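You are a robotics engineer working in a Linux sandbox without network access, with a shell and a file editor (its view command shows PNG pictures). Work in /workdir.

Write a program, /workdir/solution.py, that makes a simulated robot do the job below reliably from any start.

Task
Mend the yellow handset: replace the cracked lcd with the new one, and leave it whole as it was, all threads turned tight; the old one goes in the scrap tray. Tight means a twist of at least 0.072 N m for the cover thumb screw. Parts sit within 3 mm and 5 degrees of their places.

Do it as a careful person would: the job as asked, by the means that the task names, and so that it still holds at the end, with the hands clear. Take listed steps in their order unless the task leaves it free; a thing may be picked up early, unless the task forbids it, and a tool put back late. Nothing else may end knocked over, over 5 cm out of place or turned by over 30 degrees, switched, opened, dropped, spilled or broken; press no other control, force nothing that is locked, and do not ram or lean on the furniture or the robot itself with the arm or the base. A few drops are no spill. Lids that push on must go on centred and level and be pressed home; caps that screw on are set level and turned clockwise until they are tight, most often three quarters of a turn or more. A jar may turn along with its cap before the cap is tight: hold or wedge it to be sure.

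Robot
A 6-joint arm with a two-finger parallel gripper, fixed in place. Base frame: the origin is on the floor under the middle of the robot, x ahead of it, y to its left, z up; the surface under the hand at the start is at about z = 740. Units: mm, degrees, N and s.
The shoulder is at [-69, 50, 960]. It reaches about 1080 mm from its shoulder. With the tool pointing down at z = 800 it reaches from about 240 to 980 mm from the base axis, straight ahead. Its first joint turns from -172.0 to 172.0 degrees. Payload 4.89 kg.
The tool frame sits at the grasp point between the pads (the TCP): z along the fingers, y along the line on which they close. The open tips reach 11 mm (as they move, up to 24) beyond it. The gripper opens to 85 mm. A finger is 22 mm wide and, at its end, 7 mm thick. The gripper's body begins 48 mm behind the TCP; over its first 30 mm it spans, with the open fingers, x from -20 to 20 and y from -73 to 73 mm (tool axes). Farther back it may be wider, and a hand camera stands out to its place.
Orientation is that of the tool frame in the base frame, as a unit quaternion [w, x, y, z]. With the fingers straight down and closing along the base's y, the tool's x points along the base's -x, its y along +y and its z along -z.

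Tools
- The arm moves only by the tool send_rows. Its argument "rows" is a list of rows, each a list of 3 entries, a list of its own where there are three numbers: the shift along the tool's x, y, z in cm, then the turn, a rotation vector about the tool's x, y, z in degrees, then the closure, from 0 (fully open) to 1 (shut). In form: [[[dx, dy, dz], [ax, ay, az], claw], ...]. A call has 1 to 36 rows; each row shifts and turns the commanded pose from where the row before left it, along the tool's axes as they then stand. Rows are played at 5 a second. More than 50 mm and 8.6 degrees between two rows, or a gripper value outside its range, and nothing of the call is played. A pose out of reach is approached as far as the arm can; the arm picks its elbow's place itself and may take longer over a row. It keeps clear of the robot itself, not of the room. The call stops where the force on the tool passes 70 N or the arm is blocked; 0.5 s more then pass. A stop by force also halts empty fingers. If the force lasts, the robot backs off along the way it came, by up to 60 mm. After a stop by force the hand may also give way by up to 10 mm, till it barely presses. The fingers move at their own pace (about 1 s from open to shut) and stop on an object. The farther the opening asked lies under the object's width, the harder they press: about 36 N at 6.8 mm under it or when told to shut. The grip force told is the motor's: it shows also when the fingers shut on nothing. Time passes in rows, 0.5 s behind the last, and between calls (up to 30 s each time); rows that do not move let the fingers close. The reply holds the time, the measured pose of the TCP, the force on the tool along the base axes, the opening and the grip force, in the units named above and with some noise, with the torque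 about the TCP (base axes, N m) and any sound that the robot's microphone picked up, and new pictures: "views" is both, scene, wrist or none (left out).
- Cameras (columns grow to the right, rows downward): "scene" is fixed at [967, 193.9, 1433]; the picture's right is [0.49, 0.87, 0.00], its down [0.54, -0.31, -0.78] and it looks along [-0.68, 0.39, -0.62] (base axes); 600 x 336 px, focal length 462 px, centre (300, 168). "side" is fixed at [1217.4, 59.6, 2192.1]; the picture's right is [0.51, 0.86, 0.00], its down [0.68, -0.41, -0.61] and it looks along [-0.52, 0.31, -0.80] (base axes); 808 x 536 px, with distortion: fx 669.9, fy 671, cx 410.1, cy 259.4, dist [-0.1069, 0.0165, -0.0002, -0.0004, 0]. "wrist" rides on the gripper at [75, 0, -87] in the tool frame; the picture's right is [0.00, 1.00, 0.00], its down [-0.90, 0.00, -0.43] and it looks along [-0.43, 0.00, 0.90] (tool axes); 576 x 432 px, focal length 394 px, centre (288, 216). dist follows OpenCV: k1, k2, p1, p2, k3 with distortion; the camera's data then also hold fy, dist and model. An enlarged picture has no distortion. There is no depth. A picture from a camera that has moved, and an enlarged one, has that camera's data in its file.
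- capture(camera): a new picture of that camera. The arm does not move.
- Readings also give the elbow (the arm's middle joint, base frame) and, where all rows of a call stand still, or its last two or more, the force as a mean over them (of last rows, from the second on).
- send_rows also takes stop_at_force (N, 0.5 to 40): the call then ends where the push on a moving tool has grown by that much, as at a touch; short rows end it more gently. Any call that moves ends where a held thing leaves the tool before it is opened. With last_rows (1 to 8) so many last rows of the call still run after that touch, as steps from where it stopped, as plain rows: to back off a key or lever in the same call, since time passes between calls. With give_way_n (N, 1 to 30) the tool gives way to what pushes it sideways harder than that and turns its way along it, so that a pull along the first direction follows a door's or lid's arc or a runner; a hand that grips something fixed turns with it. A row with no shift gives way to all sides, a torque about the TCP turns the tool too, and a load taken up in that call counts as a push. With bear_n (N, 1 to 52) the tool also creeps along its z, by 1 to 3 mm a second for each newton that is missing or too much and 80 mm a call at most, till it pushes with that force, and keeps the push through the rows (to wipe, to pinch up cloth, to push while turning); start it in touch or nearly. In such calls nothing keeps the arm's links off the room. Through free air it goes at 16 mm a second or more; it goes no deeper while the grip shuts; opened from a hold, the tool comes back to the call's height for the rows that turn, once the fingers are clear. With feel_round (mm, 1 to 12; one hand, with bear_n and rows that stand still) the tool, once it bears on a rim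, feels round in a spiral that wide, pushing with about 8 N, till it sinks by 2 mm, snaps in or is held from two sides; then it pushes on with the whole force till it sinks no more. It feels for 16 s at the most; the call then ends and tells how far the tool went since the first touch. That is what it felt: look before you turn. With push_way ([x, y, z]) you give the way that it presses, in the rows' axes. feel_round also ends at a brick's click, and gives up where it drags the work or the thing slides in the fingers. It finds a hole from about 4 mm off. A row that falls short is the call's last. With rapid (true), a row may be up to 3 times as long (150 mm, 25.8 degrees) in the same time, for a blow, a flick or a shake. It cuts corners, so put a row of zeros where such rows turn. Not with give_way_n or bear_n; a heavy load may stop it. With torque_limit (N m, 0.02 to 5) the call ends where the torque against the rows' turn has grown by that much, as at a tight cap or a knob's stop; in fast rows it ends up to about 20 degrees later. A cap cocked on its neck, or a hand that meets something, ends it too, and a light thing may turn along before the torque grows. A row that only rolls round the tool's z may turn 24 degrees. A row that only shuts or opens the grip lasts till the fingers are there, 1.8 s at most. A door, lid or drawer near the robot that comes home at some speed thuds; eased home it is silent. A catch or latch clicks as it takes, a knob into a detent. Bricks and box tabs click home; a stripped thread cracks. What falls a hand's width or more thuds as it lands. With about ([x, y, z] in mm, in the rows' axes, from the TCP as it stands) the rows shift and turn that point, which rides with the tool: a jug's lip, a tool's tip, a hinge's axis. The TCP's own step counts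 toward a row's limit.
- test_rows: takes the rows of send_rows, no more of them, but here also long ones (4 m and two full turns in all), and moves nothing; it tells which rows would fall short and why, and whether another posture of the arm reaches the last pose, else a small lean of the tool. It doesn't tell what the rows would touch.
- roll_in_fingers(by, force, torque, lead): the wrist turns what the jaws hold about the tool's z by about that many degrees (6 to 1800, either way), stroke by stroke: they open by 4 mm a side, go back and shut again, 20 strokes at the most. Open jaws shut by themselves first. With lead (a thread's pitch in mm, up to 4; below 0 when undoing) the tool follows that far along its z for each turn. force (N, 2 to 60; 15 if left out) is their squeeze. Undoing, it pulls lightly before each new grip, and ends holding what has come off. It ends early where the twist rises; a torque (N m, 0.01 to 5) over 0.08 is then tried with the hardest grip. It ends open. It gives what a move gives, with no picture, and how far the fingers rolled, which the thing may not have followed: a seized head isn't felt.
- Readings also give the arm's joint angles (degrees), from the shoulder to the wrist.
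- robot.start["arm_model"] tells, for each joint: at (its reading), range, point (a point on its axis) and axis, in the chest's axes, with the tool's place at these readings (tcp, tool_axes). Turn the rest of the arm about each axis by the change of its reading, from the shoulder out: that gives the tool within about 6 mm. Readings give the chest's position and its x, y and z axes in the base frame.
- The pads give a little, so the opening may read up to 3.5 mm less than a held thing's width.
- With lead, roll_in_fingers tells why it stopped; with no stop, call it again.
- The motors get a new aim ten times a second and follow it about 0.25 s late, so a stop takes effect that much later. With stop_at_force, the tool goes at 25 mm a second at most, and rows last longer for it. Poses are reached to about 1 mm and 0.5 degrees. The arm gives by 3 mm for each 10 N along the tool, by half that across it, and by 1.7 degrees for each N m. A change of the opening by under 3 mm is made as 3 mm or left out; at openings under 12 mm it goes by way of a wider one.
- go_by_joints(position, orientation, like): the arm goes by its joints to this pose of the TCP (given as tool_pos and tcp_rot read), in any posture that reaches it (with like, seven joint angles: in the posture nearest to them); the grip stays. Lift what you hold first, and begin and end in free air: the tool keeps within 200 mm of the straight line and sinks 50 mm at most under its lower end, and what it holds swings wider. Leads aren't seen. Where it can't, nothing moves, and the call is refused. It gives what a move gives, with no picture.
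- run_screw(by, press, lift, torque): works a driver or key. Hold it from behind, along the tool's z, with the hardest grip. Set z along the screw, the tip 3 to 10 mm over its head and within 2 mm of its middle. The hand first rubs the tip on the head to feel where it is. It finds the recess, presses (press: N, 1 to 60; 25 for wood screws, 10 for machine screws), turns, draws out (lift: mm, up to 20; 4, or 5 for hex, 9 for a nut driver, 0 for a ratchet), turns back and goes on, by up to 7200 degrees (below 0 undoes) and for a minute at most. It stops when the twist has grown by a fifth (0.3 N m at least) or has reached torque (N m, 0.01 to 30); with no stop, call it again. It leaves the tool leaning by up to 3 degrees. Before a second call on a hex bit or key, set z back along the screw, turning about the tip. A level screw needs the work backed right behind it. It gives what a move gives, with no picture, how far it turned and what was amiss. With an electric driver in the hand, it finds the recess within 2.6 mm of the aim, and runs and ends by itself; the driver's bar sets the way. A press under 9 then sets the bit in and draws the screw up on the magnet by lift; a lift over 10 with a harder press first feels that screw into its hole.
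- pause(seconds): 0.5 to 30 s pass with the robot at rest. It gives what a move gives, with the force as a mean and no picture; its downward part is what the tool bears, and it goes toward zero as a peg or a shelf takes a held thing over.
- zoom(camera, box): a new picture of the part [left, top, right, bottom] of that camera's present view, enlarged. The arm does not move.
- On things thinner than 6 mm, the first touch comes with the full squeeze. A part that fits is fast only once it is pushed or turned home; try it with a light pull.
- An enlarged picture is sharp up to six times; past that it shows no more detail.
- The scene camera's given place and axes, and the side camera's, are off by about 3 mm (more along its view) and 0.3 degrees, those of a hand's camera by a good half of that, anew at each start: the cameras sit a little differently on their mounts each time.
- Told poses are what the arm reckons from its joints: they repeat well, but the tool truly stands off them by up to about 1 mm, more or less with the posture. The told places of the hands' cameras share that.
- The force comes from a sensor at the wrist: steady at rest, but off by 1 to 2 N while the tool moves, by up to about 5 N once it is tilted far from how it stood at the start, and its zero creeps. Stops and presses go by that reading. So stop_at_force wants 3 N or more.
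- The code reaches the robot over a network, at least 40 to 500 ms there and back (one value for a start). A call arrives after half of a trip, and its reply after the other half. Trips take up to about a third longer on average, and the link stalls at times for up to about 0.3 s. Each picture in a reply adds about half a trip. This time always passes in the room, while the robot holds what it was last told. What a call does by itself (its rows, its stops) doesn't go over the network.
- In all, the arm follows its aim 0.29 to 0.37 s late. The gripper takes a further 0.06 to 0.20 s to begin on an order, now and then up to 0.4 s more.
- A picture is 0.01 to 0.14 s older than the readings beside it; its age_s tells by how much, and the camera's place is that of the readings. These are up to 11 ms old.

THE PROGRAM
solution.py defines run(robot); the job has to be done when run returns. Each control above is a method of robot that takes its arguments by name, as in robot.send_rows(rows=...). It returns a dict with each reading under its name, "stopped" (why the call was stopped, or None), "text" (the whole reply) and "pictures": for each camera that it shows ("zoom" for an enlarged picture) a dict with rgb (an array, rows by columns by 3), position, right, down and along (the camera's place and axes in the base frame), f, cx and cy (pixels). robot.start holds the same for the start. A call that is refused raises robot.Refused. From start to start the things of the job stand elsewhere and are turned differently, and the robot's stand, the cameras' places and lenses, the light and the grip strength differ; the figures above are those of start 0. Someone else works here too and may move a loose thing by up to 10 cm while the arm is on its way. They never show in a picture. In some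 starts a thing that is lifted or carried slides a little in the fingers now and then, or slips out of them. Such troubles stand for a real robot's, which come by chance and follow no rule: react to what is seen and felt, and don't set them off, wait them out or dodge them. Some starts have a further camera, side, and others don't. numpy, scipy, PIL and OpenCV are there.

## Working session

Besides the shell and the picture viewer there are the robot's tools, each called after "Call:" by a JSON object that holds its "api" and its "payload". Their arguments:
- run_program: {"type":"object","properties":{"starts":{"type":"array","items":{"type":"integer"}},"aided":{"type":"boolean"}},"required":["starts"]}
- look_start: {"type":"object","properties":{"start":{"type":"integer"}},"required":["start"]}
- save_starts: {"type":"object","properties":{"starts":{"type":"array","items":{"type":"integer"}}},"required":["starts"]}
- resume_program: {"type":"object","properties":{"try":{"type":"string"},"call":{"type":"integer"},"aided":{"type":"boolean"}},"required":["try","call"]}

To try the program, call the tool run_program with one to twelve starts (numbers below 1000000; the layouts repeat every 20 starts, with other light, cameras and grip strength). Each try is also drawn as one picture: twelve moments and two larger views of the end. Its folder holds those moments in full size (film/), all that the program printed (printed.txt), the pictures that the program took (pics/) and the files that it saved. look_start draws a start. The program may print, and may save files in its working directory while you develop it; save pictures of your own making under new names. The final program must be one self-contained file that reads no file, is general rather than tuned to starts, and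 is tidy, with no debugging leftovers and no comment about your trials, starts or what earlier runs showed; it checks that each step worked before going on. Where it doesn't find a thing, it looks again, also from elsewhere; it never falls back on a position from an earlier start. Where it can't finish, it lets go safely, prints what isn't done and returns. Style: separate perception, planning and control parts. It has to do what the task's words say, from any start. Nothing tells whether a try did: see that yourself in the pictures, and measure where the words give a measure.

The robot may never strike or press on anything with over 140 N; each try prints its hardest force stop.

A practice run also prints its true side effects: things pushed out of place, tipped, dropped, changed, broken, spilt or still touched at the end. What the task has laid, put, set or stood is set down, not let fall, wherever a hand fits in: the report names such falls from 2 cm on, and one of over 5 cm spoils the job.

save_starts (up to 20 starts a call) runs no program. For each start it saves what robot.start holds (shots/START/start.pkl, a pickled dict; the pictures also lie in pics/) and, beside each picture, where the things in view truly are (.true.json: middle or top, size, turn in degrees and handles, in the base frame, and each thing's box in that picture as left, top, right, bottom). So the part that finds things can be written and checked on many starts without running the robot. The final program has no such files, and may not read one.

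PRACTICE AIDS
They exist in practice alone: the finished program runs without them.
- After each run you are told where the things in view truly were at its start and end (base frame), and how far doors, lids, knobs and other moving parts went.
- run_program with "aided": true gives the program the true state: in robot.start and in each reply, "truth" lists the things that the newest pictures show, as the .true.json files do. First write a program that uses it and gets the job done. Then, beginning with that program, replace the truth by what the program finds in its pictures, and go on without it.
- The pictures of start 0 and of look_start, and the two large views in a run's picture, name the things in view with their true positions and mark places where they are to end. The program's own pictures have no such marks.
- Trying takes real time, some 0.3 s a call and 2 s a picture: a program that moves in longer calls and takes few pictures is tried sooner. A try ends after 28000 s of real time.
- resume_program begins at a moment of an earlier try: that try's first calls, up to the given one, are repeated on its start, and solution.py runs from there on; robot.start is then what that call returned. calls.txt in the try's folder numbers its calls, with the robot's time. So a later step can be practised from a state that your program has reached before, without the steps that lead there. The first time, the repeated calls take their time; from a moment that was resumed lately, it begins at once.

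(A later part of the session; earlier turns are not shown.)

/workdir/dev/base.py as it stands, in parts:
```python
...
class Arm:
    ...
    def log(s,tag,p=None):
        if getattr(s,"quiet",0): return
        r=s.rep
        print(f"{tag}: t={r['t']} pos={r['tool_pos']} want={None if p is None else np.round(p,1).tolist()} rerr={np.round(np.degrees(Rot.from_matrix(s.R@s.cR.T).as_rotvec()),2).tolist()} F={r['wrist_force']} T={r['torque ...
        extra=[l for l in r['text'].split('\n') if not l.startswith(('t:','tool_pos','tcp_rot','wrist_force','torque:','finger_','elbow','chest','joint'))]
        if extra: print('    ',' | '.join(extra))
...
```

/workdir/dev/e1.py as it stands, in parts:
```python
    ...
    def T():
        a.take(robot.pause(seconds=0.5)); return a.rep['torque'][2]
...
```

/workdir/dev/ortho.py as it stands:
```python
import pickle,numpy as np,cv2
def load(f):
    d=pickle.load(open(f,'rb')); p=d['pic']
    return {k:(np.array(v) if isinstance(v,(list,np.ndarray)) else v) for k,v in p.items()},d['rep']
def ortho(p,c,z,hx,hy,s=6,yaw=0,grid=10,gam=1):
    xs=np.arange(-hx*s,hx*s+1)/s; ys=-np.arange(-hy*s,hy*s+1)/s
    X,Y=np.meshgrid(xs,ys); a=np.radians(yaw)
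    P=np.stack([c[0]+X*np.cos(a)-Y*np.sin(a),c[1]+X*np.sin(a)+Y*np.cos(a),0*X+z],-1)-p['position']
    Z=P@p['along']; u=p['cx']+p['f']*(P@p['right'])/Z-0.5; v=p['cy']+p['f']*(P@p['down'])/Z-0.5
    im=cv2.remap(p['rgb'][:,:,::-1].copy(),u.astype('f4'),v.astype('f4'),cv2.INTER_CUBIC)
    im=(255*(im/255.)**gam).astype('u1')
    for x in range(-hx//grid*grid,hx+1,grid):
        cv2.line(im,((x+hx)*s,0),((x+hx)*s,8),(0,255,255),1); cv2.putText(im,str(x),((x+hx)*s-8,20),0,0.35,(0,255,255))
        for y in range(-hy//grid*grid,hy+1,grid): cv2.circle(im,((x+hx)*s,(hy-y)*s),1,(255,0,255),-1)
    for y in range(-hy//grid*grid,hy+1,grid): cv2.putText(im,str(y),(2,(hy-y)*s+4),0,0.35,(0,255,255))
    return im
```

View /workdir/pics/m1.png

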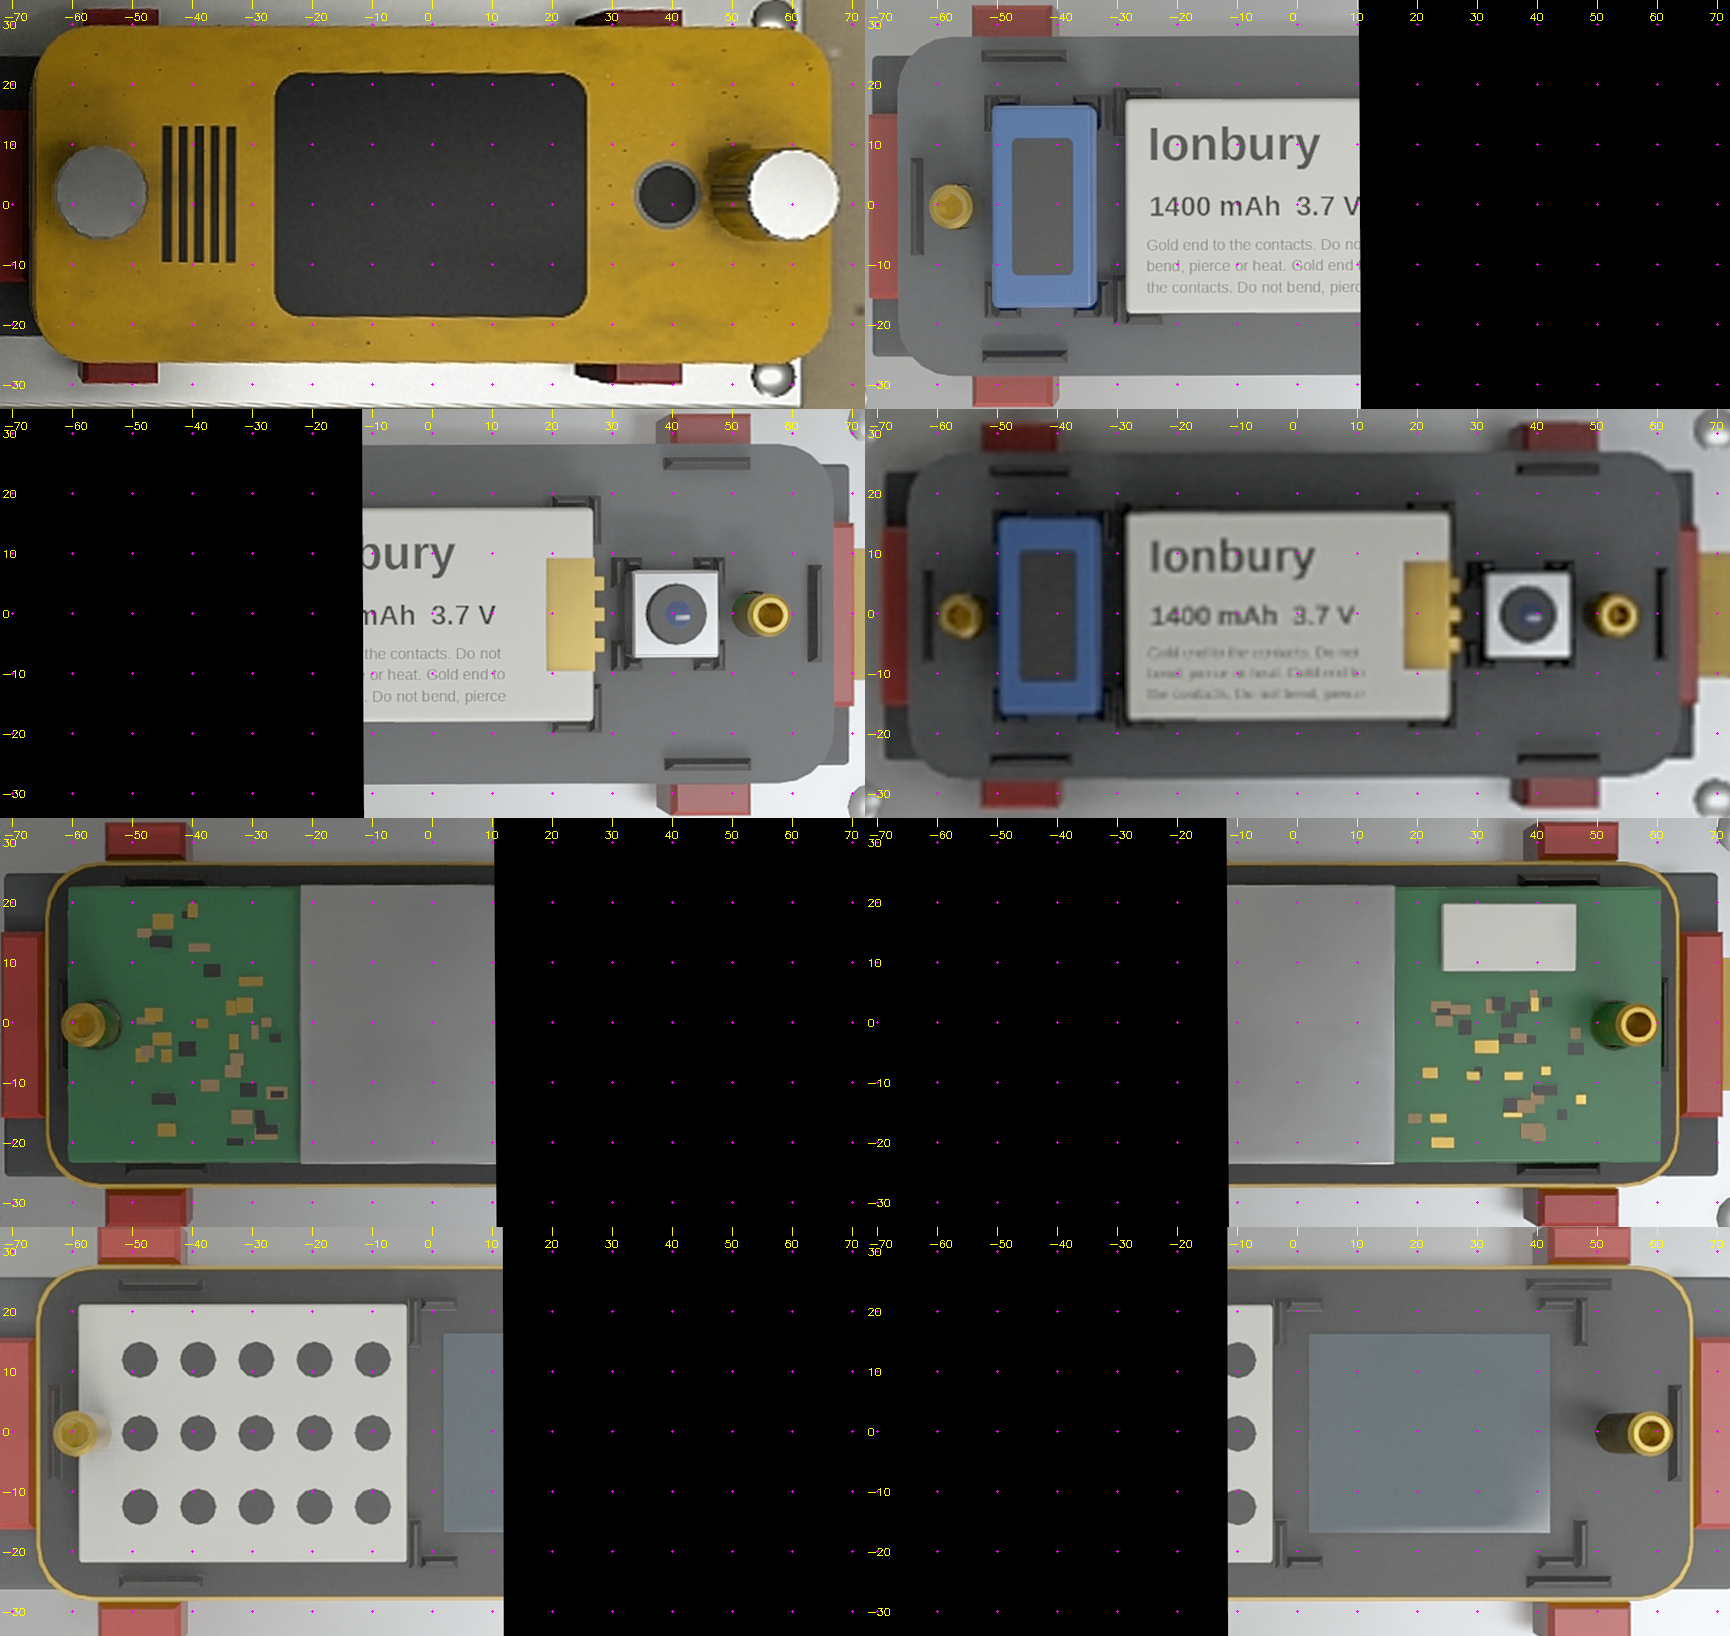

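```bash
cd /workdir && cat > dev/col.py <<'E'
import sys; sys.path.insert(0,'/workdir/dev')
from ortho import *
np.set_printoptions(precision=2,suppress=True,linewidth=200)
def chroma(rgb):
    l=np.log(rgb.astype('f4')+8); return np.stack([l[...,0]-l[...,1],l[...,2]-l[...,1]],-1)
def table(rgb):
    c=chroma(cv2.blur(rgb,(5,5))[::4,::4]).reshape(-1,2); c=c[rgb[::4,::4,1].ravel()>50]; m=np.array([0.09,-0.27])
    for r in (0.2,0.15,0.1,0.07,0.05): m=np.median(c[np.linalg.norm(c-m,axis=1)<r],0)
    return m
def at(p,P):
    d=np.array(P,float)-p['position']; z=d@p['along']; u=int(p['cx']+p['f']*(d@p['right'])/z); v=int(p['cy']+p['f']*(d@p['down'])/z)
    if not(1<u<p['rgb'].shape[1]-2 and 1<v<p['rgb'].shape[0]-2): return np.zeros(3)
    return p['rgb'][v-1:v+2,u-1:u+2].reshape(-1,3).mean(0)
if __name__=='__main__':
  for s in range(20):
    st=pickle.load(open(f'shots/{s}/start.pkl','rb'))
    print(s,*[(c,table(p['rgb']),p.get('dist') is not None) for c,p in st['pictures'].items()])
  for s in (2,3,5,6,13,17):
    p,rep=load(f'runs/015_start{s}/x_v1.pkl'); t=table(p['rgb']); T={x['name']:x for x in rep['truth']}
    h=T['handset back cover']; a=np.radians(h['yaw']); H=lambda x,y,z:[h['centre'][0]+x*np.cos(a)-y*np.sin(a),h['centre'][1]+x*np.sin(a)+y*np.cos(a),z]
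    f=lambda c:f"{chroma(c)-t}{c[1]:.0f}"
    print(s,'yel',f(at(p,H(35,15,783))),'panel',f(at(p,H(10,0,783))),'tray',f(at(p,H(200,115,744))),'stand',f(at(p,H(0,115,752))),'plate',f(at(p,H(72,25,746))))
  R='runs/'
  t=table(load(R+'010_start0/x_ch.pkl')[0]['rgb']); f=lambda c:f"{chroma(c)-t}{c[1]:.0f}"
  p=load(R+'010_start0/x_ch.pkl')[0]; print('spk',f(at(p,[349,568.5,781])),'batt',f(at(p,[403,568,781])),'gold',f(at(p,[411,555,781])),'chas',f(at(p,[390,578,772])),'table',f(at(p,[390,450,740])),'rest',f(at(p,[490,480,743])))
  p=load(R+'010_start0/x_bd.pkl')[0]; print('brd',f(at(p,[335,570,768])),'shield',f(at(p,[390,555,770])))
  p=load(R+'011_start0/x_lcd.pkl')[0]; print('tab',f(at(p,[431,555,766])),'old',f(at(p,[400,565,766])))
  for s in (2,3,5,6,13,17):
    p,rep=load(f'runs/015_start{s}/x_l0.pkl'); t=table(p['rgb']); l=[x for x in rep['truth'] if x['name']=='new lcd'][0]; a=np.radians(l['yaw']); c=np.array(l['centre'])+[0,0,2.5]; u=np.array([np.cos(a),np.sin(a),0]); v=np.array([-u[1],u[0],0])
    print(s,'dot',f(at(p,c-4*u)),'tab',f(at(p,c+17*u)),'face',f(at(p,c+13*v)))
E
python dev/col.py
```

```text
0 ('scene', array([ 0.12, -0.2 ], dtype=float32), False) ('wrist', array([ 0.08, -0.18], dtype=float32), False) ('side', array([ 0.08, -0.19], dtype=float32), True)
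1 ('scene', array([ 0.02, -0.16], dtype=float32), False) ('wrist', array([ 0.02, -0.15], dtype=float32), False) ('side', array([ 0.05, -0.18], dtype=float32), True)
2 ('scene', array([ 0.13, -0.28], dtype=float32), False) ('wrist', array([ 0.06, -0.22], dtype=float32), False) ('side', array([ 0.15, -0.29], dtype=float32), True)
3 ('scene', array([ 0.04, -0.17], dtype=float32), False) ('wrist', array([ 0.06, -0.16], dtype=float32), False) ('side', array([ 0.05, -0.15], dtype=float32), True)
4 ('scene', array([ 0.03, -0.09], dtype=float32), False) ('wrist', array([ 0.09, -0.21], dtype=float32), False) ('side', array([ 0.09, -0.21], dtype=float32), True)
5 ('scene', array([ 0.08, -0.23], dtype=float32), False) ('wrist', array([ 0.  , -0.17], dtype=float32), False) ('side', array([ 0.13, -0.25], dtype=float32), True)
6 ('scene', array([ 0.04, -0.19], dtype=float32), False) ('wrist', array([ 0.04, -0.16], dtype=float32), False) ('side', array([ 0.06, -0.1 ], dtype=float32), True)
7 ('scene', array([ 0.1 , -0.26], dtype=float32), False) ('wrist', array([ 0.13, -0.27], dtype=float32), False) ('side', array([ 0.01, -0.14], dtype=float32), True)
8 ('scene', array([ 0.05, -0.11], dtype=float32), False) ('wrist', array([ 0.1 , -0.24], dtype=float32), False) ('side', array([ 0.06, -0.1 ], dtype=float32), True)
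9 ('scene', array([ 0.1 , -0.21], dtype=float32), False) ('wrist', array([ 0.14, -0.24], dtype=float32), False) ('side', array([ 0.12, -0.22], dtype=float32), True)
10 ('scene', array([ 0.07, -0.2 ], dtype=float32), False) ('wrist', array([ 0.08, -0.18], dtype=float32), False) ('side', array([ 0.09, -0.22], dtype=float32), True)
11 ('scene', array([ 0.11, -0.22], dtype=float32), False) ('wrist', array([ 0.1 , -0.17], dtype=float32), False) ('side', array([ 0.11, -0.22], dtype=float32), True)
12 ('scene', array([ 0.09, -0.2 ], dtype=float32), False) ('wrist', array([ 0.05, -0.18], dtype=float32), False) ('side', array([ 0.13, -0.21], dtype=float32), True)
13 ('scene', array([ 0.07, -0.23], dtype=float32), False) ('wrist', array([ 0.08, -0.21], dtype=float32), False) ('side', array([ 0.07, -0.2 ], dtype=float32), True)
14 ('scene', array([ 0.11, -0.19], dtype=float32), False) ('wrist', array([ 0.02, -0.16], dtype=float32), False) ('side', array([ 0.05, -0.1 ], dtype=float32), True)
15 ('scene', array([ 0.03, -0.15], dtype=float32), False) ('wrist', array([ 0.1 , -0.18], dtype=float32), False) ('side', array([ 0.06, -0.17], dtype=float32), True)
16 ('scene', array([ 0.04, -0.07], dtype=float32), False) ('wrist', array([ 0.11, -0.22], dtype=float32), False) ('side', array([ 0.1 , -0.19], dtype=float32), True)
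17 ('scene', array([ 0.08, -0.21], dtype=float32), False) ('wrist', array([ 0.09, -0.22], dtype=float32), False) ('side', array([ 0.12, -0.24], dtype=float32), True)
18 ('scene', array([ 0.03, -0.12], dtype=float32), False) ('wrist', array([ 0.13, -0.26], dtype=float32), False) ('side', array([ 0.05, -0.13], dtype=float32), True)
19 ('scene', array([ 0.07, -0.19], dtype=float32), False) ('wrist', array([ 0.1 , -0.21], dtype=float32), False) ('side', array([ 0.09, -0.22], dtype=float32), True)
2 yel [ 0.15 -1.05]120 panel [-0.08  0.21]42 tray [0.74 0.15]56 stand [-0.08  0.16]118 plate [-0.08  0.19]197
3 yel [ 0.16 -1.21]122 panel [-0.09  0.23]37 tray [0.87 0.14]49 stand [-0.08  0.16]125 plate [ 0.09 -0.31]81
5 yel [ 0.15 -0.99]174 panel [-0.09  0.2 ]64 tray [0.79 0.15]78 stand [-0.08  0.16]174 plate [-0.    0.09]156
6 yel [ 0.15 -0.94]119 panel [-0.08  0.21]40 tray [0.69 0.17]57 stand [-0.09  0.16]117 plate [-0.08  0.19]210
13 yel [ 0.14 -0.93]142 panel [-0.08  0.2 ]50 tray [0.83 0.15]56 stand [-0.08  0.16]136 plate [-0.05  0.14]51
17 yel [ 0.14 -0.91]145 panel [-0.1   0.19]51 tray [0.81 0.15]64 stand [0.01 0.01]100 plate [ 0.   -0.02]63
spk [-0.53  0.72]52 batt [-0.08  0.15]142 gold [ 0.14 -0.63]115 chas [-0.11  0.2 ]30 table [0. 0.]110 rest [-0.77  0.35]95
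brd [-0.75 -0.24]67 shield [-0.09  0.18]102
tab [ 0.34 -0.29]95 old [-0.06  0.1 ]69
2 dot [-0.93 -0.49]111 tab [ 0.18 -0.2 ]98 face [-0.08  0.14]126
3 dot [-0.06  0.16]0 tab [ 0.4 -0.5]87 face [-0.08  0.14]148
5 dot [-0.85 -0.44]119 tab [ 0.4  -0.57]100 face [-0.07  0.14]150
6 dot [-0.96 -0.47]107 tab [ 0.45 -0.9 ]80 face [-0.07  0.16]127
13 dot [-0.75 -0.37]107 tab [ 0.28 -0.12]95 face [-0.07  0.14]109
17 dot [-0.91 -0.48]116 tab [ 0.41 -0.76]92 face [-0.07  0.14]125
```

```bash
cd /workdir && python - <<'E'
import sys; sys.path.insert(0,'/workdir/dev')
from ortho import *
R='/workdir/runs/'
L=lambda f:load(R+f+'.pkl')[0]
a=[ortho(L('011_start0/x_pocket'),(390,555),746,96,44,s=4,gam=.7), ortho(L('015_start5/x_l0'),(636,495),752,54,44,s=4,yaw=82,gam=.7), ortho(L('015_start5/x_l0'),(636,495),743,54,44,s=4,yaw=82,gam=.7)]
b=[ortho(L('015_start3/x_lz'),(23,630),745,30,25,s=8,yaw=-123,gam=.8), ortho(L('015_start13/x_st'),(440,620),752,36,25,s=8,gam=.8), ortho(L('009_start0/x_stand'),(390,670),761,36,25,s=8,gam=.8)]
c=[ortho(L('015_start13/x_v1'),(640,620),764,70,60,s=3,gam=.8),ortho(L('015_start13/x_v0'),(240,595),752,160,60,s=3,yaw=90,gam=.8)]
rows=[np.hstack(r) for r in (a,b,c)]; W=max(r.shape[1] for r in rows)
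cv2.imwrite('/workdir/pics/m1.png',np.vstack([np.pad(r,((0,0),(0,W-r.shape[1]),(0,0))) for r in rows]))
E
```

```text
(no output)
```

View /workdir/pics/m1.png

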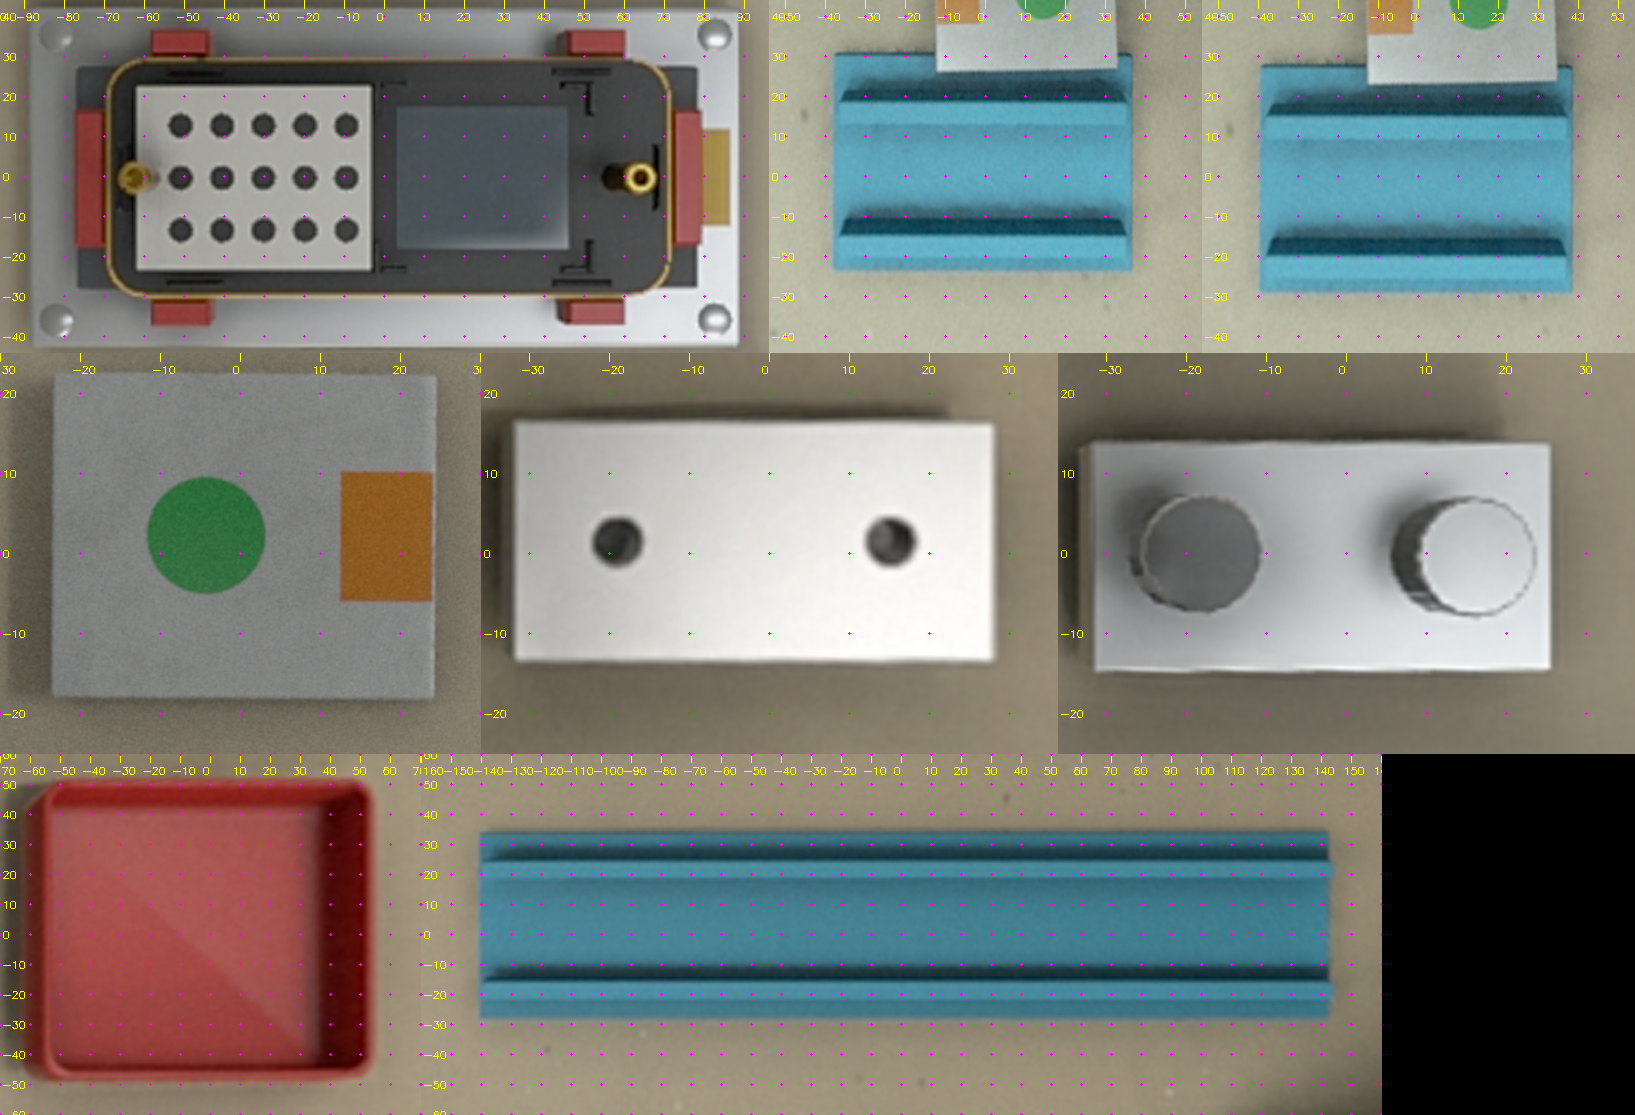

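```bash
mkdir -p /workdir/dev/src && cd /workdir/dev/src && cat > a_geometry.py <<'E'
"""Replace the cracked LCD of the yellow handset.

The two thumb screws go into their stand; back cover, chassis and main board are laid on free
spots of the table; the old LCD goes into the scrap tray and the new one into its pocket; then
all is put back in reverse order and the screws are tightened.

Units are mm, degrees, N and N m. A pose is a 4 x 4 matrix in the base frame. A thing's frame
has its origin in the middle of its underside, with x along its length.
"""
import itertools
from collections import namedtuple
from dataclasses import dataclass
from functools import cached_property

import cv2
import numpy as np
from scipy.spatial.transform import Rotation


class Setback(Exception):
    """A step went wrong in a way that another attempt may put right."""


class Failure(Exception):
    """The job cannot go on."""


# ======================================================================================
# Geometry
# ======================================================================================

def shift(x=0.0, y=0.0, z=0.0):
    pose = np.eye(4)
    pose[:3, 3] = x, y, z
    return pose


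def spin(x=0.0, y=0.0, z=0.0):
    pose = np.eye(4)
    pose[:3, :3] = Rotation.from_rotvec([x, y, z], degrees=True).as_matrix()
    return pose


def nudge(step):
    """The pose for three shifts followed by a rotation vector."""
    return shift(*step[:3]) @ spin(*step[3:])


def level(point, yaw):
    return shift(*point) @ spin(z=yaw)


DOWN = spin(y=180)
inv = np.linalg.inv


def apply(pose, points):
    return np.asarray(points, float) @ pose[:3, :3].T + pose[:3, 3]


def place_of(pose):
    return pose[:3, 3].copy()


def turn_of(pose):
    return Rotation.from_matrix(pose[:3, :3]).as_rotvec(degrees=True)


def yaw_of(pose):
    """The heading of a thing, or of a tool that points down, told by its y axis."""
    return float(np.degrees(np.arctan2(-pose[0, 1], pose[1, 1])))


def tilt_of(pose):
    return float(np.degrees(np.arccos(min(1.0, abs(pose[2, 2])))))


def wrap(angle):
    return (angle + 180.0) % 360.0 - 180.0


def raised(pose, height):
    return shift(z=height) @ pose


def lattice(xs, ys, zs):
    return np.stack(np.meshgrid(xs, ys, zs, indexing="ij"), -1).reshape(-1, 3).astype(float)


E
cat > b_parts.py <<'E'
# ======================================================================================
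# The things on the bench: sizes, colours and markings
# ======================================================================================

# Colour classes, as bits.
TABLE, GREY, DARK, YELLOW, ORANGE, RED, GREEN, CYAN, BLUE, OTHER = (1 << i for i in range(10))
ANY = (1 << 10) - 1

# Mixes of red, green and blue that make one side of an edge brighter than the other.
LIGHTER, DARKER = (0.33, 0.34, 0.33), (-0.33, -0.34, -0.33)
YELLOWER, GREENER, REDDER, BLUER = (0.4, 0.4, -0.8), (-1, 1, 0), (1, -1, 0), (-1, 0, 1)
GREYER = (-2, 0, 2)

# One row per sample: where it lies, the way out across it, the mix that is brighter inside,
# and the height of the wall below it (0 for a marking).
Edges = namedtuple("Edges", "points normals mixes walls")


def edge(points, normals, z, mix, wall):
    count = len(points)
    return Edges(np.c_[points, np.full(count, z)], np.c_[normals, np.zeros(count)],
                 np.tile(np.array(mix, float), (count, 1)), np.full(count, float(wall)))


def circle(x, radius, z, mix, wall=0):
    angles = np.linspace(0, 2 * np.pi, int(4 * radius) + 8, endpoint=False)
    normals = np.c_[np.cos(angles), np.sin(angles)]
    return edge([x, 0] + radius * normals, normals, z, mix, wall)


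def rectangle(x0, x1, y0, y1, z, mix, wall=0, corner=1.0, sides="nesw"):
    """The straight sides of a rectangle (n is +y, e is +x), short of its corners."""
    points, normals = [], []
    for side in sides:
        low, high = (x0, x1) if side in "ns" else (y0, y1)
        for t in np.linspace(low + corner, high - corner, int((high - low - 2 * corner) / 2) + 2):
            points.append({"n": (t, y1), "s": (t, y0), "e": (x1, t), "w": (x0, t)}[side])
            normals.append({"n": (0, 1), "s": (0, -1), "e": (1, 0), "w": (-1, 0)}[side])
    return edge(np.array(points), np.array(normals), z, mix, wall)


def joined(*edges):
    return Edges(*(np.concatenate(column) for column in zip(*edges)))


def both_sides(x0, x1, y0, y1):
    return [(x0, x1, y0, y1), (x0, x1, -y1, -y0)]


def surround(length, width, gap=4, band=6):
    x, y = length / 2 + gap, width / 2 + gap
    return both_sides(-x, x, y, y + band) + [(x, x + band, -y, y), (-x - band, -x, -y, y)]


@dataclass(frozen=True, eq=False)
class Thing:
    name: str
    size: tuple              # length, width, height
    face: float              # height at which its colours are seen
    patches: list            # (colour classes, rectangles x0 x1 y0 y1) to find it by
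    edges: Edges             # to measure it by
    boxes: list = None       # x0 x1 y0 y1 z0 z1, where it is no plain block
    seat: tuple = None       # its place in the handset's frame
    bite: float = 0.7        # height of the fingertips over its underside in the usual grip

    @cached_property
    def corners(self):
        length, width, height = self.size
        return lattice([-length / 2, length / 2], [-width / 2, width / 2], [0, height])

    @cached_property
    def solids(self):
        return self.boxes or [tuple(np.c_[self.corners.min(0), self.corners.max(0)].ravel())]


COVER = Thing(
    "back cover", (132, 56, 11), 11,
    [(YELLOW, both_sides(28, 58, 10, 24)), (YELLOW, both_sides(-58, -28, 13, 24)),
     (YELLOW, both_sides(-26, 26, 22, 27)), (DARK | GREY, [(-22, 22, -16, 16)]),
     (ANY & ~YELLOW, surround(132, 56, gap=14))],
    joined(rectangle(-26.1, 26.1, -20.2, 20.2, 11, DARKER, corner=5.5),
           rectangle(-66, 66, -28, 28, 11, YELLOWER, wall=11, corner=11),
           circle(39.2, 5.5, 11, BLUER),
           rectangle(-44.9, -32.8, -11.2, 11.2, 11, DARKER, sides="ew")),
    seat=(0, 0, 32), bite=2.5)

CHASSIS = Thing(
    "chassis", (132, 56, 20), 18,
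    [(BLUE | CYAN, both_sides(-48, -34, 11, 15)), (GREY | TABLE, [(-25, 15, -14, 14)]),
     (DARK, both_sides(-56, 56, 20, 26)), (DARK, both_sides(28, 60, 10, 20))],
    joined(rectangle(-66, 66, -28, 28, 11, DARKER, wall=11, corner=11),
           rectangle(-27.5, 25.5, -17, 17, 20, LIGHTER, wall=5, corner=2, sides="nsw"),
           rectangle(-49, -33, -16, 16, 20, BLUER, wall=5, corner=2),
           rectangle(32, 46, -7, 7, 20, LIGHTER, wall=5, corner=2)),
    seat=(0, 0, 21), bite=3.0)

BOARD = Thing(
    "main board", (122, 46, 4), 3,
    [(GREEN, [(-58, -24, -20, 20)]), (GREEN, [(18, 58, -20, 6)]),
     (ANY & ~GREEN, [(-19, 13, -20, 20)]), (GREY | TABLE, [(26, 44, 10, 18)])],
    joined(rectangle(-61, -22, -23, 23, 2, GREENER, wall=2, sides="nsw"),
           rectangle(16, 61, -23, 23, 2, GREENER, wall=2, sides="nse"),
           rectangle(-22, 16, -23, 23, 4, (1, -1, 0), wall=2, sides="ew"),
           rectangle(24, 46, 8.7, 19.7, 4, LIGHTER, wall=2)),
    seat=(0, 0, 26), bite=-1.0)

LCD_TAB = rectangle(12.1, 23.5, -8, 8, 5, REDDER, sides="nsw")

NEW_LCD = Thing(
    "new LCD", (47, 40, 5), 5,
    [(GREEN, [(-8.7, -0.7, -4, 4)]), (ORANGE, [(14, 21, -5, 5)]),
     (GREY | TABLE, both_sides(-20, 20, 11, 17))],
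    joined(circle(-4.7, 7.3, 5, GREENER), LCD_TAB,
           rectangle(12.1, 23.5, -8, 8, 5, REDDER, sides="e"),
           rectangle(-23.5, 23.5, -20, 20, 5, LIGHTER, wall=5)),
    seat=(22, 0, 21))

OLD_LCD = Thing(
    "old LCD", (47, 40, 5), 5,
    [(ORANGE, [(14, 21, -5, 5)]), (GREY | TABLE, both_sides(-20, 20, 11, 17)),
     (GREY | TABLE, both_sides(13, 21, 11, 17)), (ANY & ~GREEN, [(-8.7, -0.7, -4, 4)]),
     (GREY | TABLE | DARK, [(-21, -12, -17, 17)])],
    joined(LCD_TAB, rectangle(-23.5, 23.5, -20, 20, 5, LIGHTER, wall=5)),
    seat=(22, 0, 21))

STAND_HOLES = (-17.0, 17.0)

STAND = Thing(
    "screw stand", (60, 30, 12), 12,
    [(GREY, [(-27, 0, -12, 12)]), (GREY, [(0, 27, -12, 12)]),
     (ANY & ~GREY, both_sides(-30, 30, 19, 25)),
     (ANY & ~GREY, [(34, 40, -15, 15), (-40, -34, -15, 15)])],
    joined(rectangle(-30, 30, -15, 15, 12, GREYER, wall=1, corner=2),
           *(circle(x, 3.2, 12, DARKER) for x in STAND_HOLES)))

TRAY_FLOOR = 4.0

TRAY = Thing(
    "scrap tray", (110, 100, 24), 18,
    [(RED, both_sides(-48, 48, 30, 44)), (RED, [(34, 50, -40, 40), (-50, -34, -40, 40)]),
     (ANY & ~RED, surround(110, 100, gap=6))],
    rectangle(-55, 55, -50, 50, 24, REDDER, wall=24, corner=10),
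    boxes=[(-55, 55, -50, 50, 0, TRAY_FLOOR), (-55, 55, 45, 50, 0, 24), (-55, 55, -50, -45, 0, 24),
           (50, 55, -50, 50, 0, 24), (-55, -50, -50, 50, 0, 24)])


def parts_rest(name, length, width, rail):
    x, y = length / 2, width / 2
    return Thing(
        name, (length, width, 12), 5,
        [(CYAN | BLUE, [(3 - x, x - 3, 3 - y, y - 3)]),
         (ANY & ~(CYAN | BLUE), surround(length, width))],
        rectangle(-x, x, -y, y, 3, BLUER, wall=1, corner=2),
        boxes=[(-x, x, -y, y, 0, 3), (4 - x, x - 4, rail - 3, rail + 3, 0, 12),
               (4 - x, x - 4, -rail - 3, 3 - rail, 0, 12)])


SHORT_REST = parts_rest("short parts rest", 80, 58, 17)
LONG_REST = parts_rest("long parts rest", 290, 64, 20)

# The handset's frame lies on the table under its middle, with x toward its camera end.
JIG_BOXES = [(-88, 88, -42, 42, 0, 6), (-72, 72, -28, 28, 0, 21),
             (-54, -38, -35, 35, 0, 24), (38, 54, -35, 35, 0, 24), (-73, 73, -16, 16, 0, 21)]
POSTS = (-56.0, 53.0)
POST_TOP = 41.0
COVER_TOP = 43.0

SCREW_HEAD_WIDTH = 15.0
SCREW_HEAD_HEIGHT = 9.0
SCREW_SHANK = 7.0
SCREW_PITCH = 0.7
SCREW_TRAVEL = 4.0


# ======================================================================================
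# The hand's shape, in the tool's frame
# ======================================================================================

FULL_GAP = 85.0


def tip_reach(gap):
    """How far the fingertips reach past the TCP; the fingers swing on links as they close."""
    return np.sqrt(57.5 ** 2 - (37 - (FULL_GAP - gap) / 2) ** 2) - 32.9


def finger_sections(gap):
    """Cross sections of one finger from its tip upward: z, half width, inner y, outer y."""
    tip, inner = tip_reach(gap), gap / 2
    return np.array([(tip, 11, inner, inner + 7), (tip - 20, 11, inner, inner + 13),
                     (tip - 37, 11, inner, inner + 15), (tip - 45, 19, inner - 4, inner + 30),
                     (-48, 20, 0, 73), (-80, 20, 0, 73)])


E
cat > c_perception.py <<'E'
# ======================================================================================
# Perception
# ======================================================================================

Fit = namedtuple("Fit", "pose support seen")

# How far a fit may stray from its first guess: three shifts, three turns in the thing's frame.
LYING_FLAT = (20, 20, 0.3, 0.2, 0.2, 20)
ANY_POSE = (20, 20, 20, 30, 30, 20)


def chroma(rgb):
    logs = np.log(rgb + 8.0)
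    return logs[..., [0, 2]] - logs[..., [1]]


def table_tint(rgb):
    """The table's colour, as ratios to green, in a picture that shows much of it."""
    soft = cv2.blur(rgb, (5, 5))[::3, ::3].reshape(-1, 3).astype(np.float32)
    tints = chroma(soft[soft[:, 1] > 50])
    tint = np.array([0.08, -0.21])
    for radius in (0.12, 0.1, 0.07, 0.05, 0.04):
        near = np.linalg.norm(tints - tint, axis=1) < radius
        if near.any():
            tint = np.median(tints[near], axis=0)
    return tint


def camera_pose(picture):
    pose = shift(*picture["position"])
    axes = np.array([picture["right"], picture["down"], picture["along"]], float).T
    pose[:3, :3] = Rotation.from_matrix(axes).as_matrix()
    return pose


class View:
    """A picture, balanced so that the table is grey, with the camera that took it."""

    def __init__(self, picture, pose, tint):
        self.pose = pose
        self.focal = np.array([picture["f"], picture.get("fy") or picture["f"]])
        self.centre = np.array([picture["cx"], picture["cy"]]) - 0.5
        dist = picture.get("dist")
        self.radial = (0, 0, 0) if dist is None else (dist[0], dist[1], dist[4])
        gains = np.exp(-np.array([tint[0], 0, tint[1]]))
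        balanced = (picture["rgb"] + 8.0) * gains - 8.0
        self.rgb = cv2.GaussianBlur(balanced.clip(0).astype(np.float32), (0, 0), 0.8)
        self.clear = np.zeros(self.rgb.shape[:2], np.uint8)
        self.clear[2:-2, 2:-2] = 1

    def project(self, points, camera=None):
        camera = self.pose if camera is None else camera
        local = (points - camera[:3, 3]) @ camera[:3, :3]
        flat = local[..., :2] / np.maximum(local[..., 2:], 1.0)
        r2 = np.minimum((flat ** 2).sum(-1, keepdims=True), 1.5)
        k1, k2, k3 = self.radial
        pixels = flat * (1 + r2 * (k1 + r2 * (k2 + r2 * k3))) * self.focal + self.centre
        return pixels.clip(-3000, 3000)

    def hide_fingers(self, tool, gap):
        sections = finger_sections(gap)[:-1]
        for side in (1, -1):
            rings = [lattice([-half - 1, half + 1], [side * (inner - 1), side * (outer + 3)], [z + 1])
                     for z, half, inner, outer in sections]
            for lower, upper in zip(rings, rings[1:]):
                pixels = self.project(apply(tool, np.r_[lower, upper]))
                cv2.fillConvexPoly(self.clear, cv2.convexHull(pixels.round().astype(np.int32)), 0)

    def sample(self, image, points, how=cv2.INTER_NEAREST):
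        """The image at a two-dimensional array of points in the base frame; 0 outside."""
        return cv2.remap(image, self.project(points).astype(np.float32), None, how)

    @cached_property
    def colours(self):
        """The colour class of each pixel; 0 where the picture is hidden."""
        a, b = np.moveaxis(chroma(self.rgb), -1, 0)
        light = self.rgb[..., 1]
        tan = (np.hypot(a, b) < 0.085) & (self.clear > 0) & (light > 35)
        table = np.median(light[tan]) if tan.mean() > 0.02 else np.median(light)
        rules = [(self.clear == 0, 0),
                 ((b < -0.45) & (a > -0.15) & (a < 0.29), YELLOW),
                 ((a > 0.2) & (b < -0.02), ORANGE),
                 (a > 0.35, RED),
                 ((a < -0.28) & (b < 0.05), GREEN),
                 ((b > 0.38) & (a + b > -0.1), BLUE),
                 (a < -0.28, CYAN),
                 (tan & (light > 0.4 * table), TABLE),
                 (light < 0.55 * table, DARK),
                 ((b - a > 0.1) & (b < 0.38), GREY)]
        return np.select(*zip(*rules), OTHER).astype(np.uint16)


def search(view, thing, centre, radius, most=3, least=0.55):
    """Level poses within radius of centre (at its height) where the thing's colours match."""
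    step = 2.0
    inner = int(radius / step)
    outer = inner + int((np.hypot(*thing.size[:2]) / 2 + 32) / step)
    ticks = np.arange(-outer, outer + 1) * step
    grid = lattice(ticks, ticks, [thing.face]).reshape(len(ticks), len(ticks), 3)
    window = np.arange(-inner, inner + 1) * step
    within = np.hypot(window[:, None], window) <= radius
    found = []
    for yaw in range(0, 360, 6):
        frame = level(centre, yaw)
        colours = view.sample(view.colours, apply(frame, grid))
        score = 0.0
        for classes, rectangles in thing.patches:
            sums = cv2.integral((colours & classes > 0).astype(np.uint8))
            hits = area = 0
            for bounds in rectangles:
                x0, x1, y0, y1 = np.round(np.array(bounds) / step).astype(int) + (0, 1, 0, 1)
                at = [[sums[outer - inner + x:outer + inner + x + 1, outer - inner + y:outer + inner + y + 1]
                       for y in (y0, y1)] for x in (x0, x1)]
                hits = hits + at[1][1] - at[1][0] - at[0][1] + at[0][0]
                area += (x1 - x0) * (y1 - y0)
            score = score + np.log(hits.astype(np.float32) / area + 0.01)
        score = np.exp(score / len(thing.patches)) * within
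        for _ in range(most):
            i, j = np.unravel_index(score.argmax(), score.shape)
            found.append((score[i, j], frame @ shift(window[i], window[j])))
            score[max(0, i - 15):i + 15, max(0, j - 15):j + 15] = 0
    best = []
    for score, pose in sorted(found, key=lambda entry: -entry[0]):
        if score >= least and all(np.linalg.norm(place_of(pose) - place_of(p)) > 30 for p in best):
            best.append(pose)
    return best[:most]


def match_edges(view, edges, pose, reach):
    """Seek the edges within reach of where the pose puts them.

    Returns the model points that were found, their pixels, the directions across them (scaled
    to give mm), and the number of points that the view could have shown.
    """
    points = apply(pose, edges.points)
    normals = edges.normals @ pose[:3, :3].T
    rays = view.pose[:3, 3] - points
    height = rays @ pose[:3, 2]
    wall_seen = edges.walls * (rays * normals).sum(1) / np.maximum(height, 1.0)
    offsets = np.linspace(-reach - 1, reach + 1, 61)
    lines = points[:, None] + offsets[:, None] * normals[:, None]
    usable = (view.sample(view.clear, lines).min(1) > 0) & (height > 0) & (wall_seen < 0.35)

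    profiles = (view.sample(view.rgb, lines, cv2.INTER_LINEAR) * edges.mixes[:, None]).sum(-1)
    pixels = view.project(points)
    along = view.project(points + np.cross(pose[:3, 2], normals)) - pixels
    across = np.c_[along[:, 1], -along[:, 0]] / (np.linalg.norm(along, axis=1, keepdims=True) + 1e-9)
    scale = ((view.project(points + normals) - pixels) * across).sum(1)
    usable &= np.abs(scale) > 0.2
    if not usable.any():
        return points[:0], pixels[:0], pixels[:0], 0

    spacing = offsets[1] - offsets[0]
    span = int(np.clip(round(1.0 / np.median(np.abs(scale[usable])) / spacing), 1, 12))
    drops = profiles[:, :-2 * span] - profiles[:, 2 * span:]
    drops = cv2.blur(drops, (span | 1, 1))
    middle = offsets[span:-span]
    peaks = np.zeros(drops.shape, bool)
    peaks[:, 1:-1] = (drops[:, 1:-1] >= drops[:, :-2]) & (drops[:, 1:-1] > drops[:, 2:])
    merit = np.sqrt(drops.clip(0)) * peaks * np.exp(-0.5 * (middle / reach) ** 2)
    rows, best = np.arange(len(points)), merit.argmax(1).clip(1, len(middle) - 2)
    before, peak, after = (drops[rows, best + i] for i in (-1, 0, 1))
    offset = middle[best] + 0.5 * spacing * (before - after) / np.minimum(before - 2 * peak + after, -1e-6)
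    found = usable & (merit.max(1) > 0) & (peak > 4.0)
    targets = view.project(points[found] + offset[found, None] * normals[found])
    return edges.points[found], targets, across[found] / scale[found, None], int(usable.sum())


def fit(thing, guess, views, slack, reaches=(5, 4, 3, 2, 1.2, 0.8), camera_slack=None):
    """Fit a thing's edges to the views. With camera_slack the cameras get one common
    correction as well, which is returned beside the fit."""
    sigma = np.array(tuple(slack) + tuple(camera_slack or ()), float)
    state = np.zeros(len(sigma))

    def poses(values):
        return guess @ nudge(values[:6]), nudge(values[6:]) if camera_slack else np.eye(4)

    def misses(values):
        pose, correction = poses(values)
        return np.concatenate([
            ((view.project(apply(pose, points), camera @ correction) - targets) * across).sum(1)
            for view, camera, (points, targets, across, _) in zip(views, cameras, matches)])

    cameras = [view.pose for view in views]
    for reach in reaches:
        pose, correction = poses(state)
        for view, camera in zip(views, cameras):
            view.pose = camera @ correction
        matches = [match_edges(view, thing.edges, pose, reach) for view in views]
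        for _ in range(4):
            miss = misses(state)
            slopes = np.array([misses(state + 0.01 * unit) - miss for unit in np.eye(len(state))]).T / 0.01
            weights = 1.0 / (1 + (miss / (0.3 * reach)) ** 2) ** 2 / (0.5 * reach) ** 2
            normal = slopes.T @ (slopes * weights[:, None]) + np.diag(sigma ** -2)
            state = state - np.linalg.solve(normal, slopes.T @ (weights * miss) + state / sigma ** 2)
    visible = sum(match[3] for match in matches)
    pose, correction = poses(state)
    result = Fit(pose, (np.abs(misses(state)) < 0.5).sum() / max(visible, 1),
                 visible / len(views) / len(thing.edges.points))
    return (result, correction) if camera_slack else result


E
cat > ../pt.py <<'E'
# offline helpers
import sys,pickle,time,glob,json
exec(''.join(open(f).read() for f in sorted(glob.glob('/workdir/dev/src/[a-d]_*.py'))))
np.set_printoptions(precision=2,suppress=True,linewidth=200)
RUNS='/workdir/runs/'
MOUNT=np.eye(4); MOUNT[:3,3]=75,0,-87
_a=np.radians(25.4); MOUNT[:3,:3]=np.array([[0,1,0],[-np.cos(_a),0,-np.sin(_a)],[-np.sin(_a),0,np.cos(_a)]]).T
def mkview(f,gap=85,tint=None,corr=np.eye(4)):
    d=pickle.load(open(RUNS+f+'.pkl','rb')); p=d['pic']; c=camera_pose(p)
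    v=View(p,c@corr,table_tint(p['rgb']) if tint is None else tint); v.tool=c@inv(MOUNT); v.hide_fingers(v.tool,gap); v.rep=d['rep']; v.raw=p['rgb']; return v
def tint_of(f): return table_tint(pickle.load(open(RUNS+f+'.pkl','rb'))['pic']['rgb'])
PAL={0:(0,0,0),TABLE:(120,160,190),GREY:(230,230,230),DARK:(60,60,60),YELLOW:(0,230,255),ORANGE:(0,130,255),RED:(0,0,220),GREEN:(0,200,0),CYAN:(220,200,0),BLUE:(255,0,0),OTHER:(255,0,255)}
def classes(v):
    o=np.zeros(v.rgb.shape,'u1')
    for k,c in PAL.items(): o[v.colours==k]=c
    return o
def draw(v,items,s=1,mask=True):
    im=v.raw[:,:,::-1].copy(); im=(255*(im/255.)**0.7).astype('u1')
    if mask: im[v.clear==0]=im[v.clear==0]//2+np.array([60,0,60],'u1')
    im=cv2.resize(im,None,fx=s,fy=s,interpolation=cv2.INTER_CUBIC)
    for th,T in items:
        pts,tg,ac,n=match_edges(v,th.edges,T,0.8)
        for p in v.project(apply(T,th.edges.points)): cv2.circle(im,tuple(np.round((p+.5)*s-.5).astype(int)),0 if s==1 else 1,(0,0,255),-1)
        pp=v.project(apply(T,pts)); ok=np.abs(((pp-tg)*ac).sum(1))<0.5
        for p in pp[ok]: cv2.circle(im,tuple(np.round((p+.5)*s-.5).astype(int)),0 if s==1 else 1,(0,255,0),-1)
    return im
def mont(ims,cols,out='/workdir/pics/m1.png'):
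    h=max(i.shape[0] for i in ims); w=max(i.shape[1] for i in ims)
    ims=[np.pad(i,((0,h-i.shape[0]),(0,w-i.shape[1]),(0,0))) for i in ims]
    while len(ims)%cols: ims.append(ims[0]*0)
    cv2.imwrite(out,np.vstack([np.hstack(ims[i:i+cols]) for i in range(0,len(ims),cols)]))
def show(T): 
    r=turn_of(spin(z=-yaw_of(T))@T); return f"{place_of(T)} yaw {yaw_of(T):.2f} tilt {r[0]:.1f},{r[1]:.1f}"
def sf(f): return f"{show(f.pose)} sup {f.support:.2f} seen {f.seen:.2f}"
E
cd /workdir && cat > dev/t1.py <<'E'
exec(open('/workdir/dev/pt.py').read())
st=pickle.load(open('shots/0/start.pkl','rb')); q=st['tcp_rot']; T=shift(*st['tool_pos']); T[:3,:3]=Rotation.from_quat(q[1:]+q[:1]).as_matrix(); print(inv(T)@camera_pose(st['pictures']['wrist']), MOUNT)
t0=tint_of('010_start0/x_ch')
vs=[mkview('015_start17/x_v0'),mkview('015_start5/x_v1'),mkview('015_start2/x_l0'),mkview('010_start0/x_ch'),mkview('010_start0/x_chassis_held',56,t0),mkview('011_start0/x_board_held',46,t0)]
mont([draw(v,[]) for v in vs]+[classes(v) for v in vs],3)
E
python dev/t1.py
```

```text
[[  0.    -0.9   -0.43  75.7 ]
 [  1.     0.    -0.    -0.92]
 [  0.    -0.43   0.9  -87.9 ]
 [  0.     0.     0.     1.  ]] [[  0.    -0.9   -0.43  75.  ]
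 [  1.     0.     0.     0.  ]
 [  0.    -0.43   0.9  -87.  ]
 [  0.     0.     0.     1.  ]]
```

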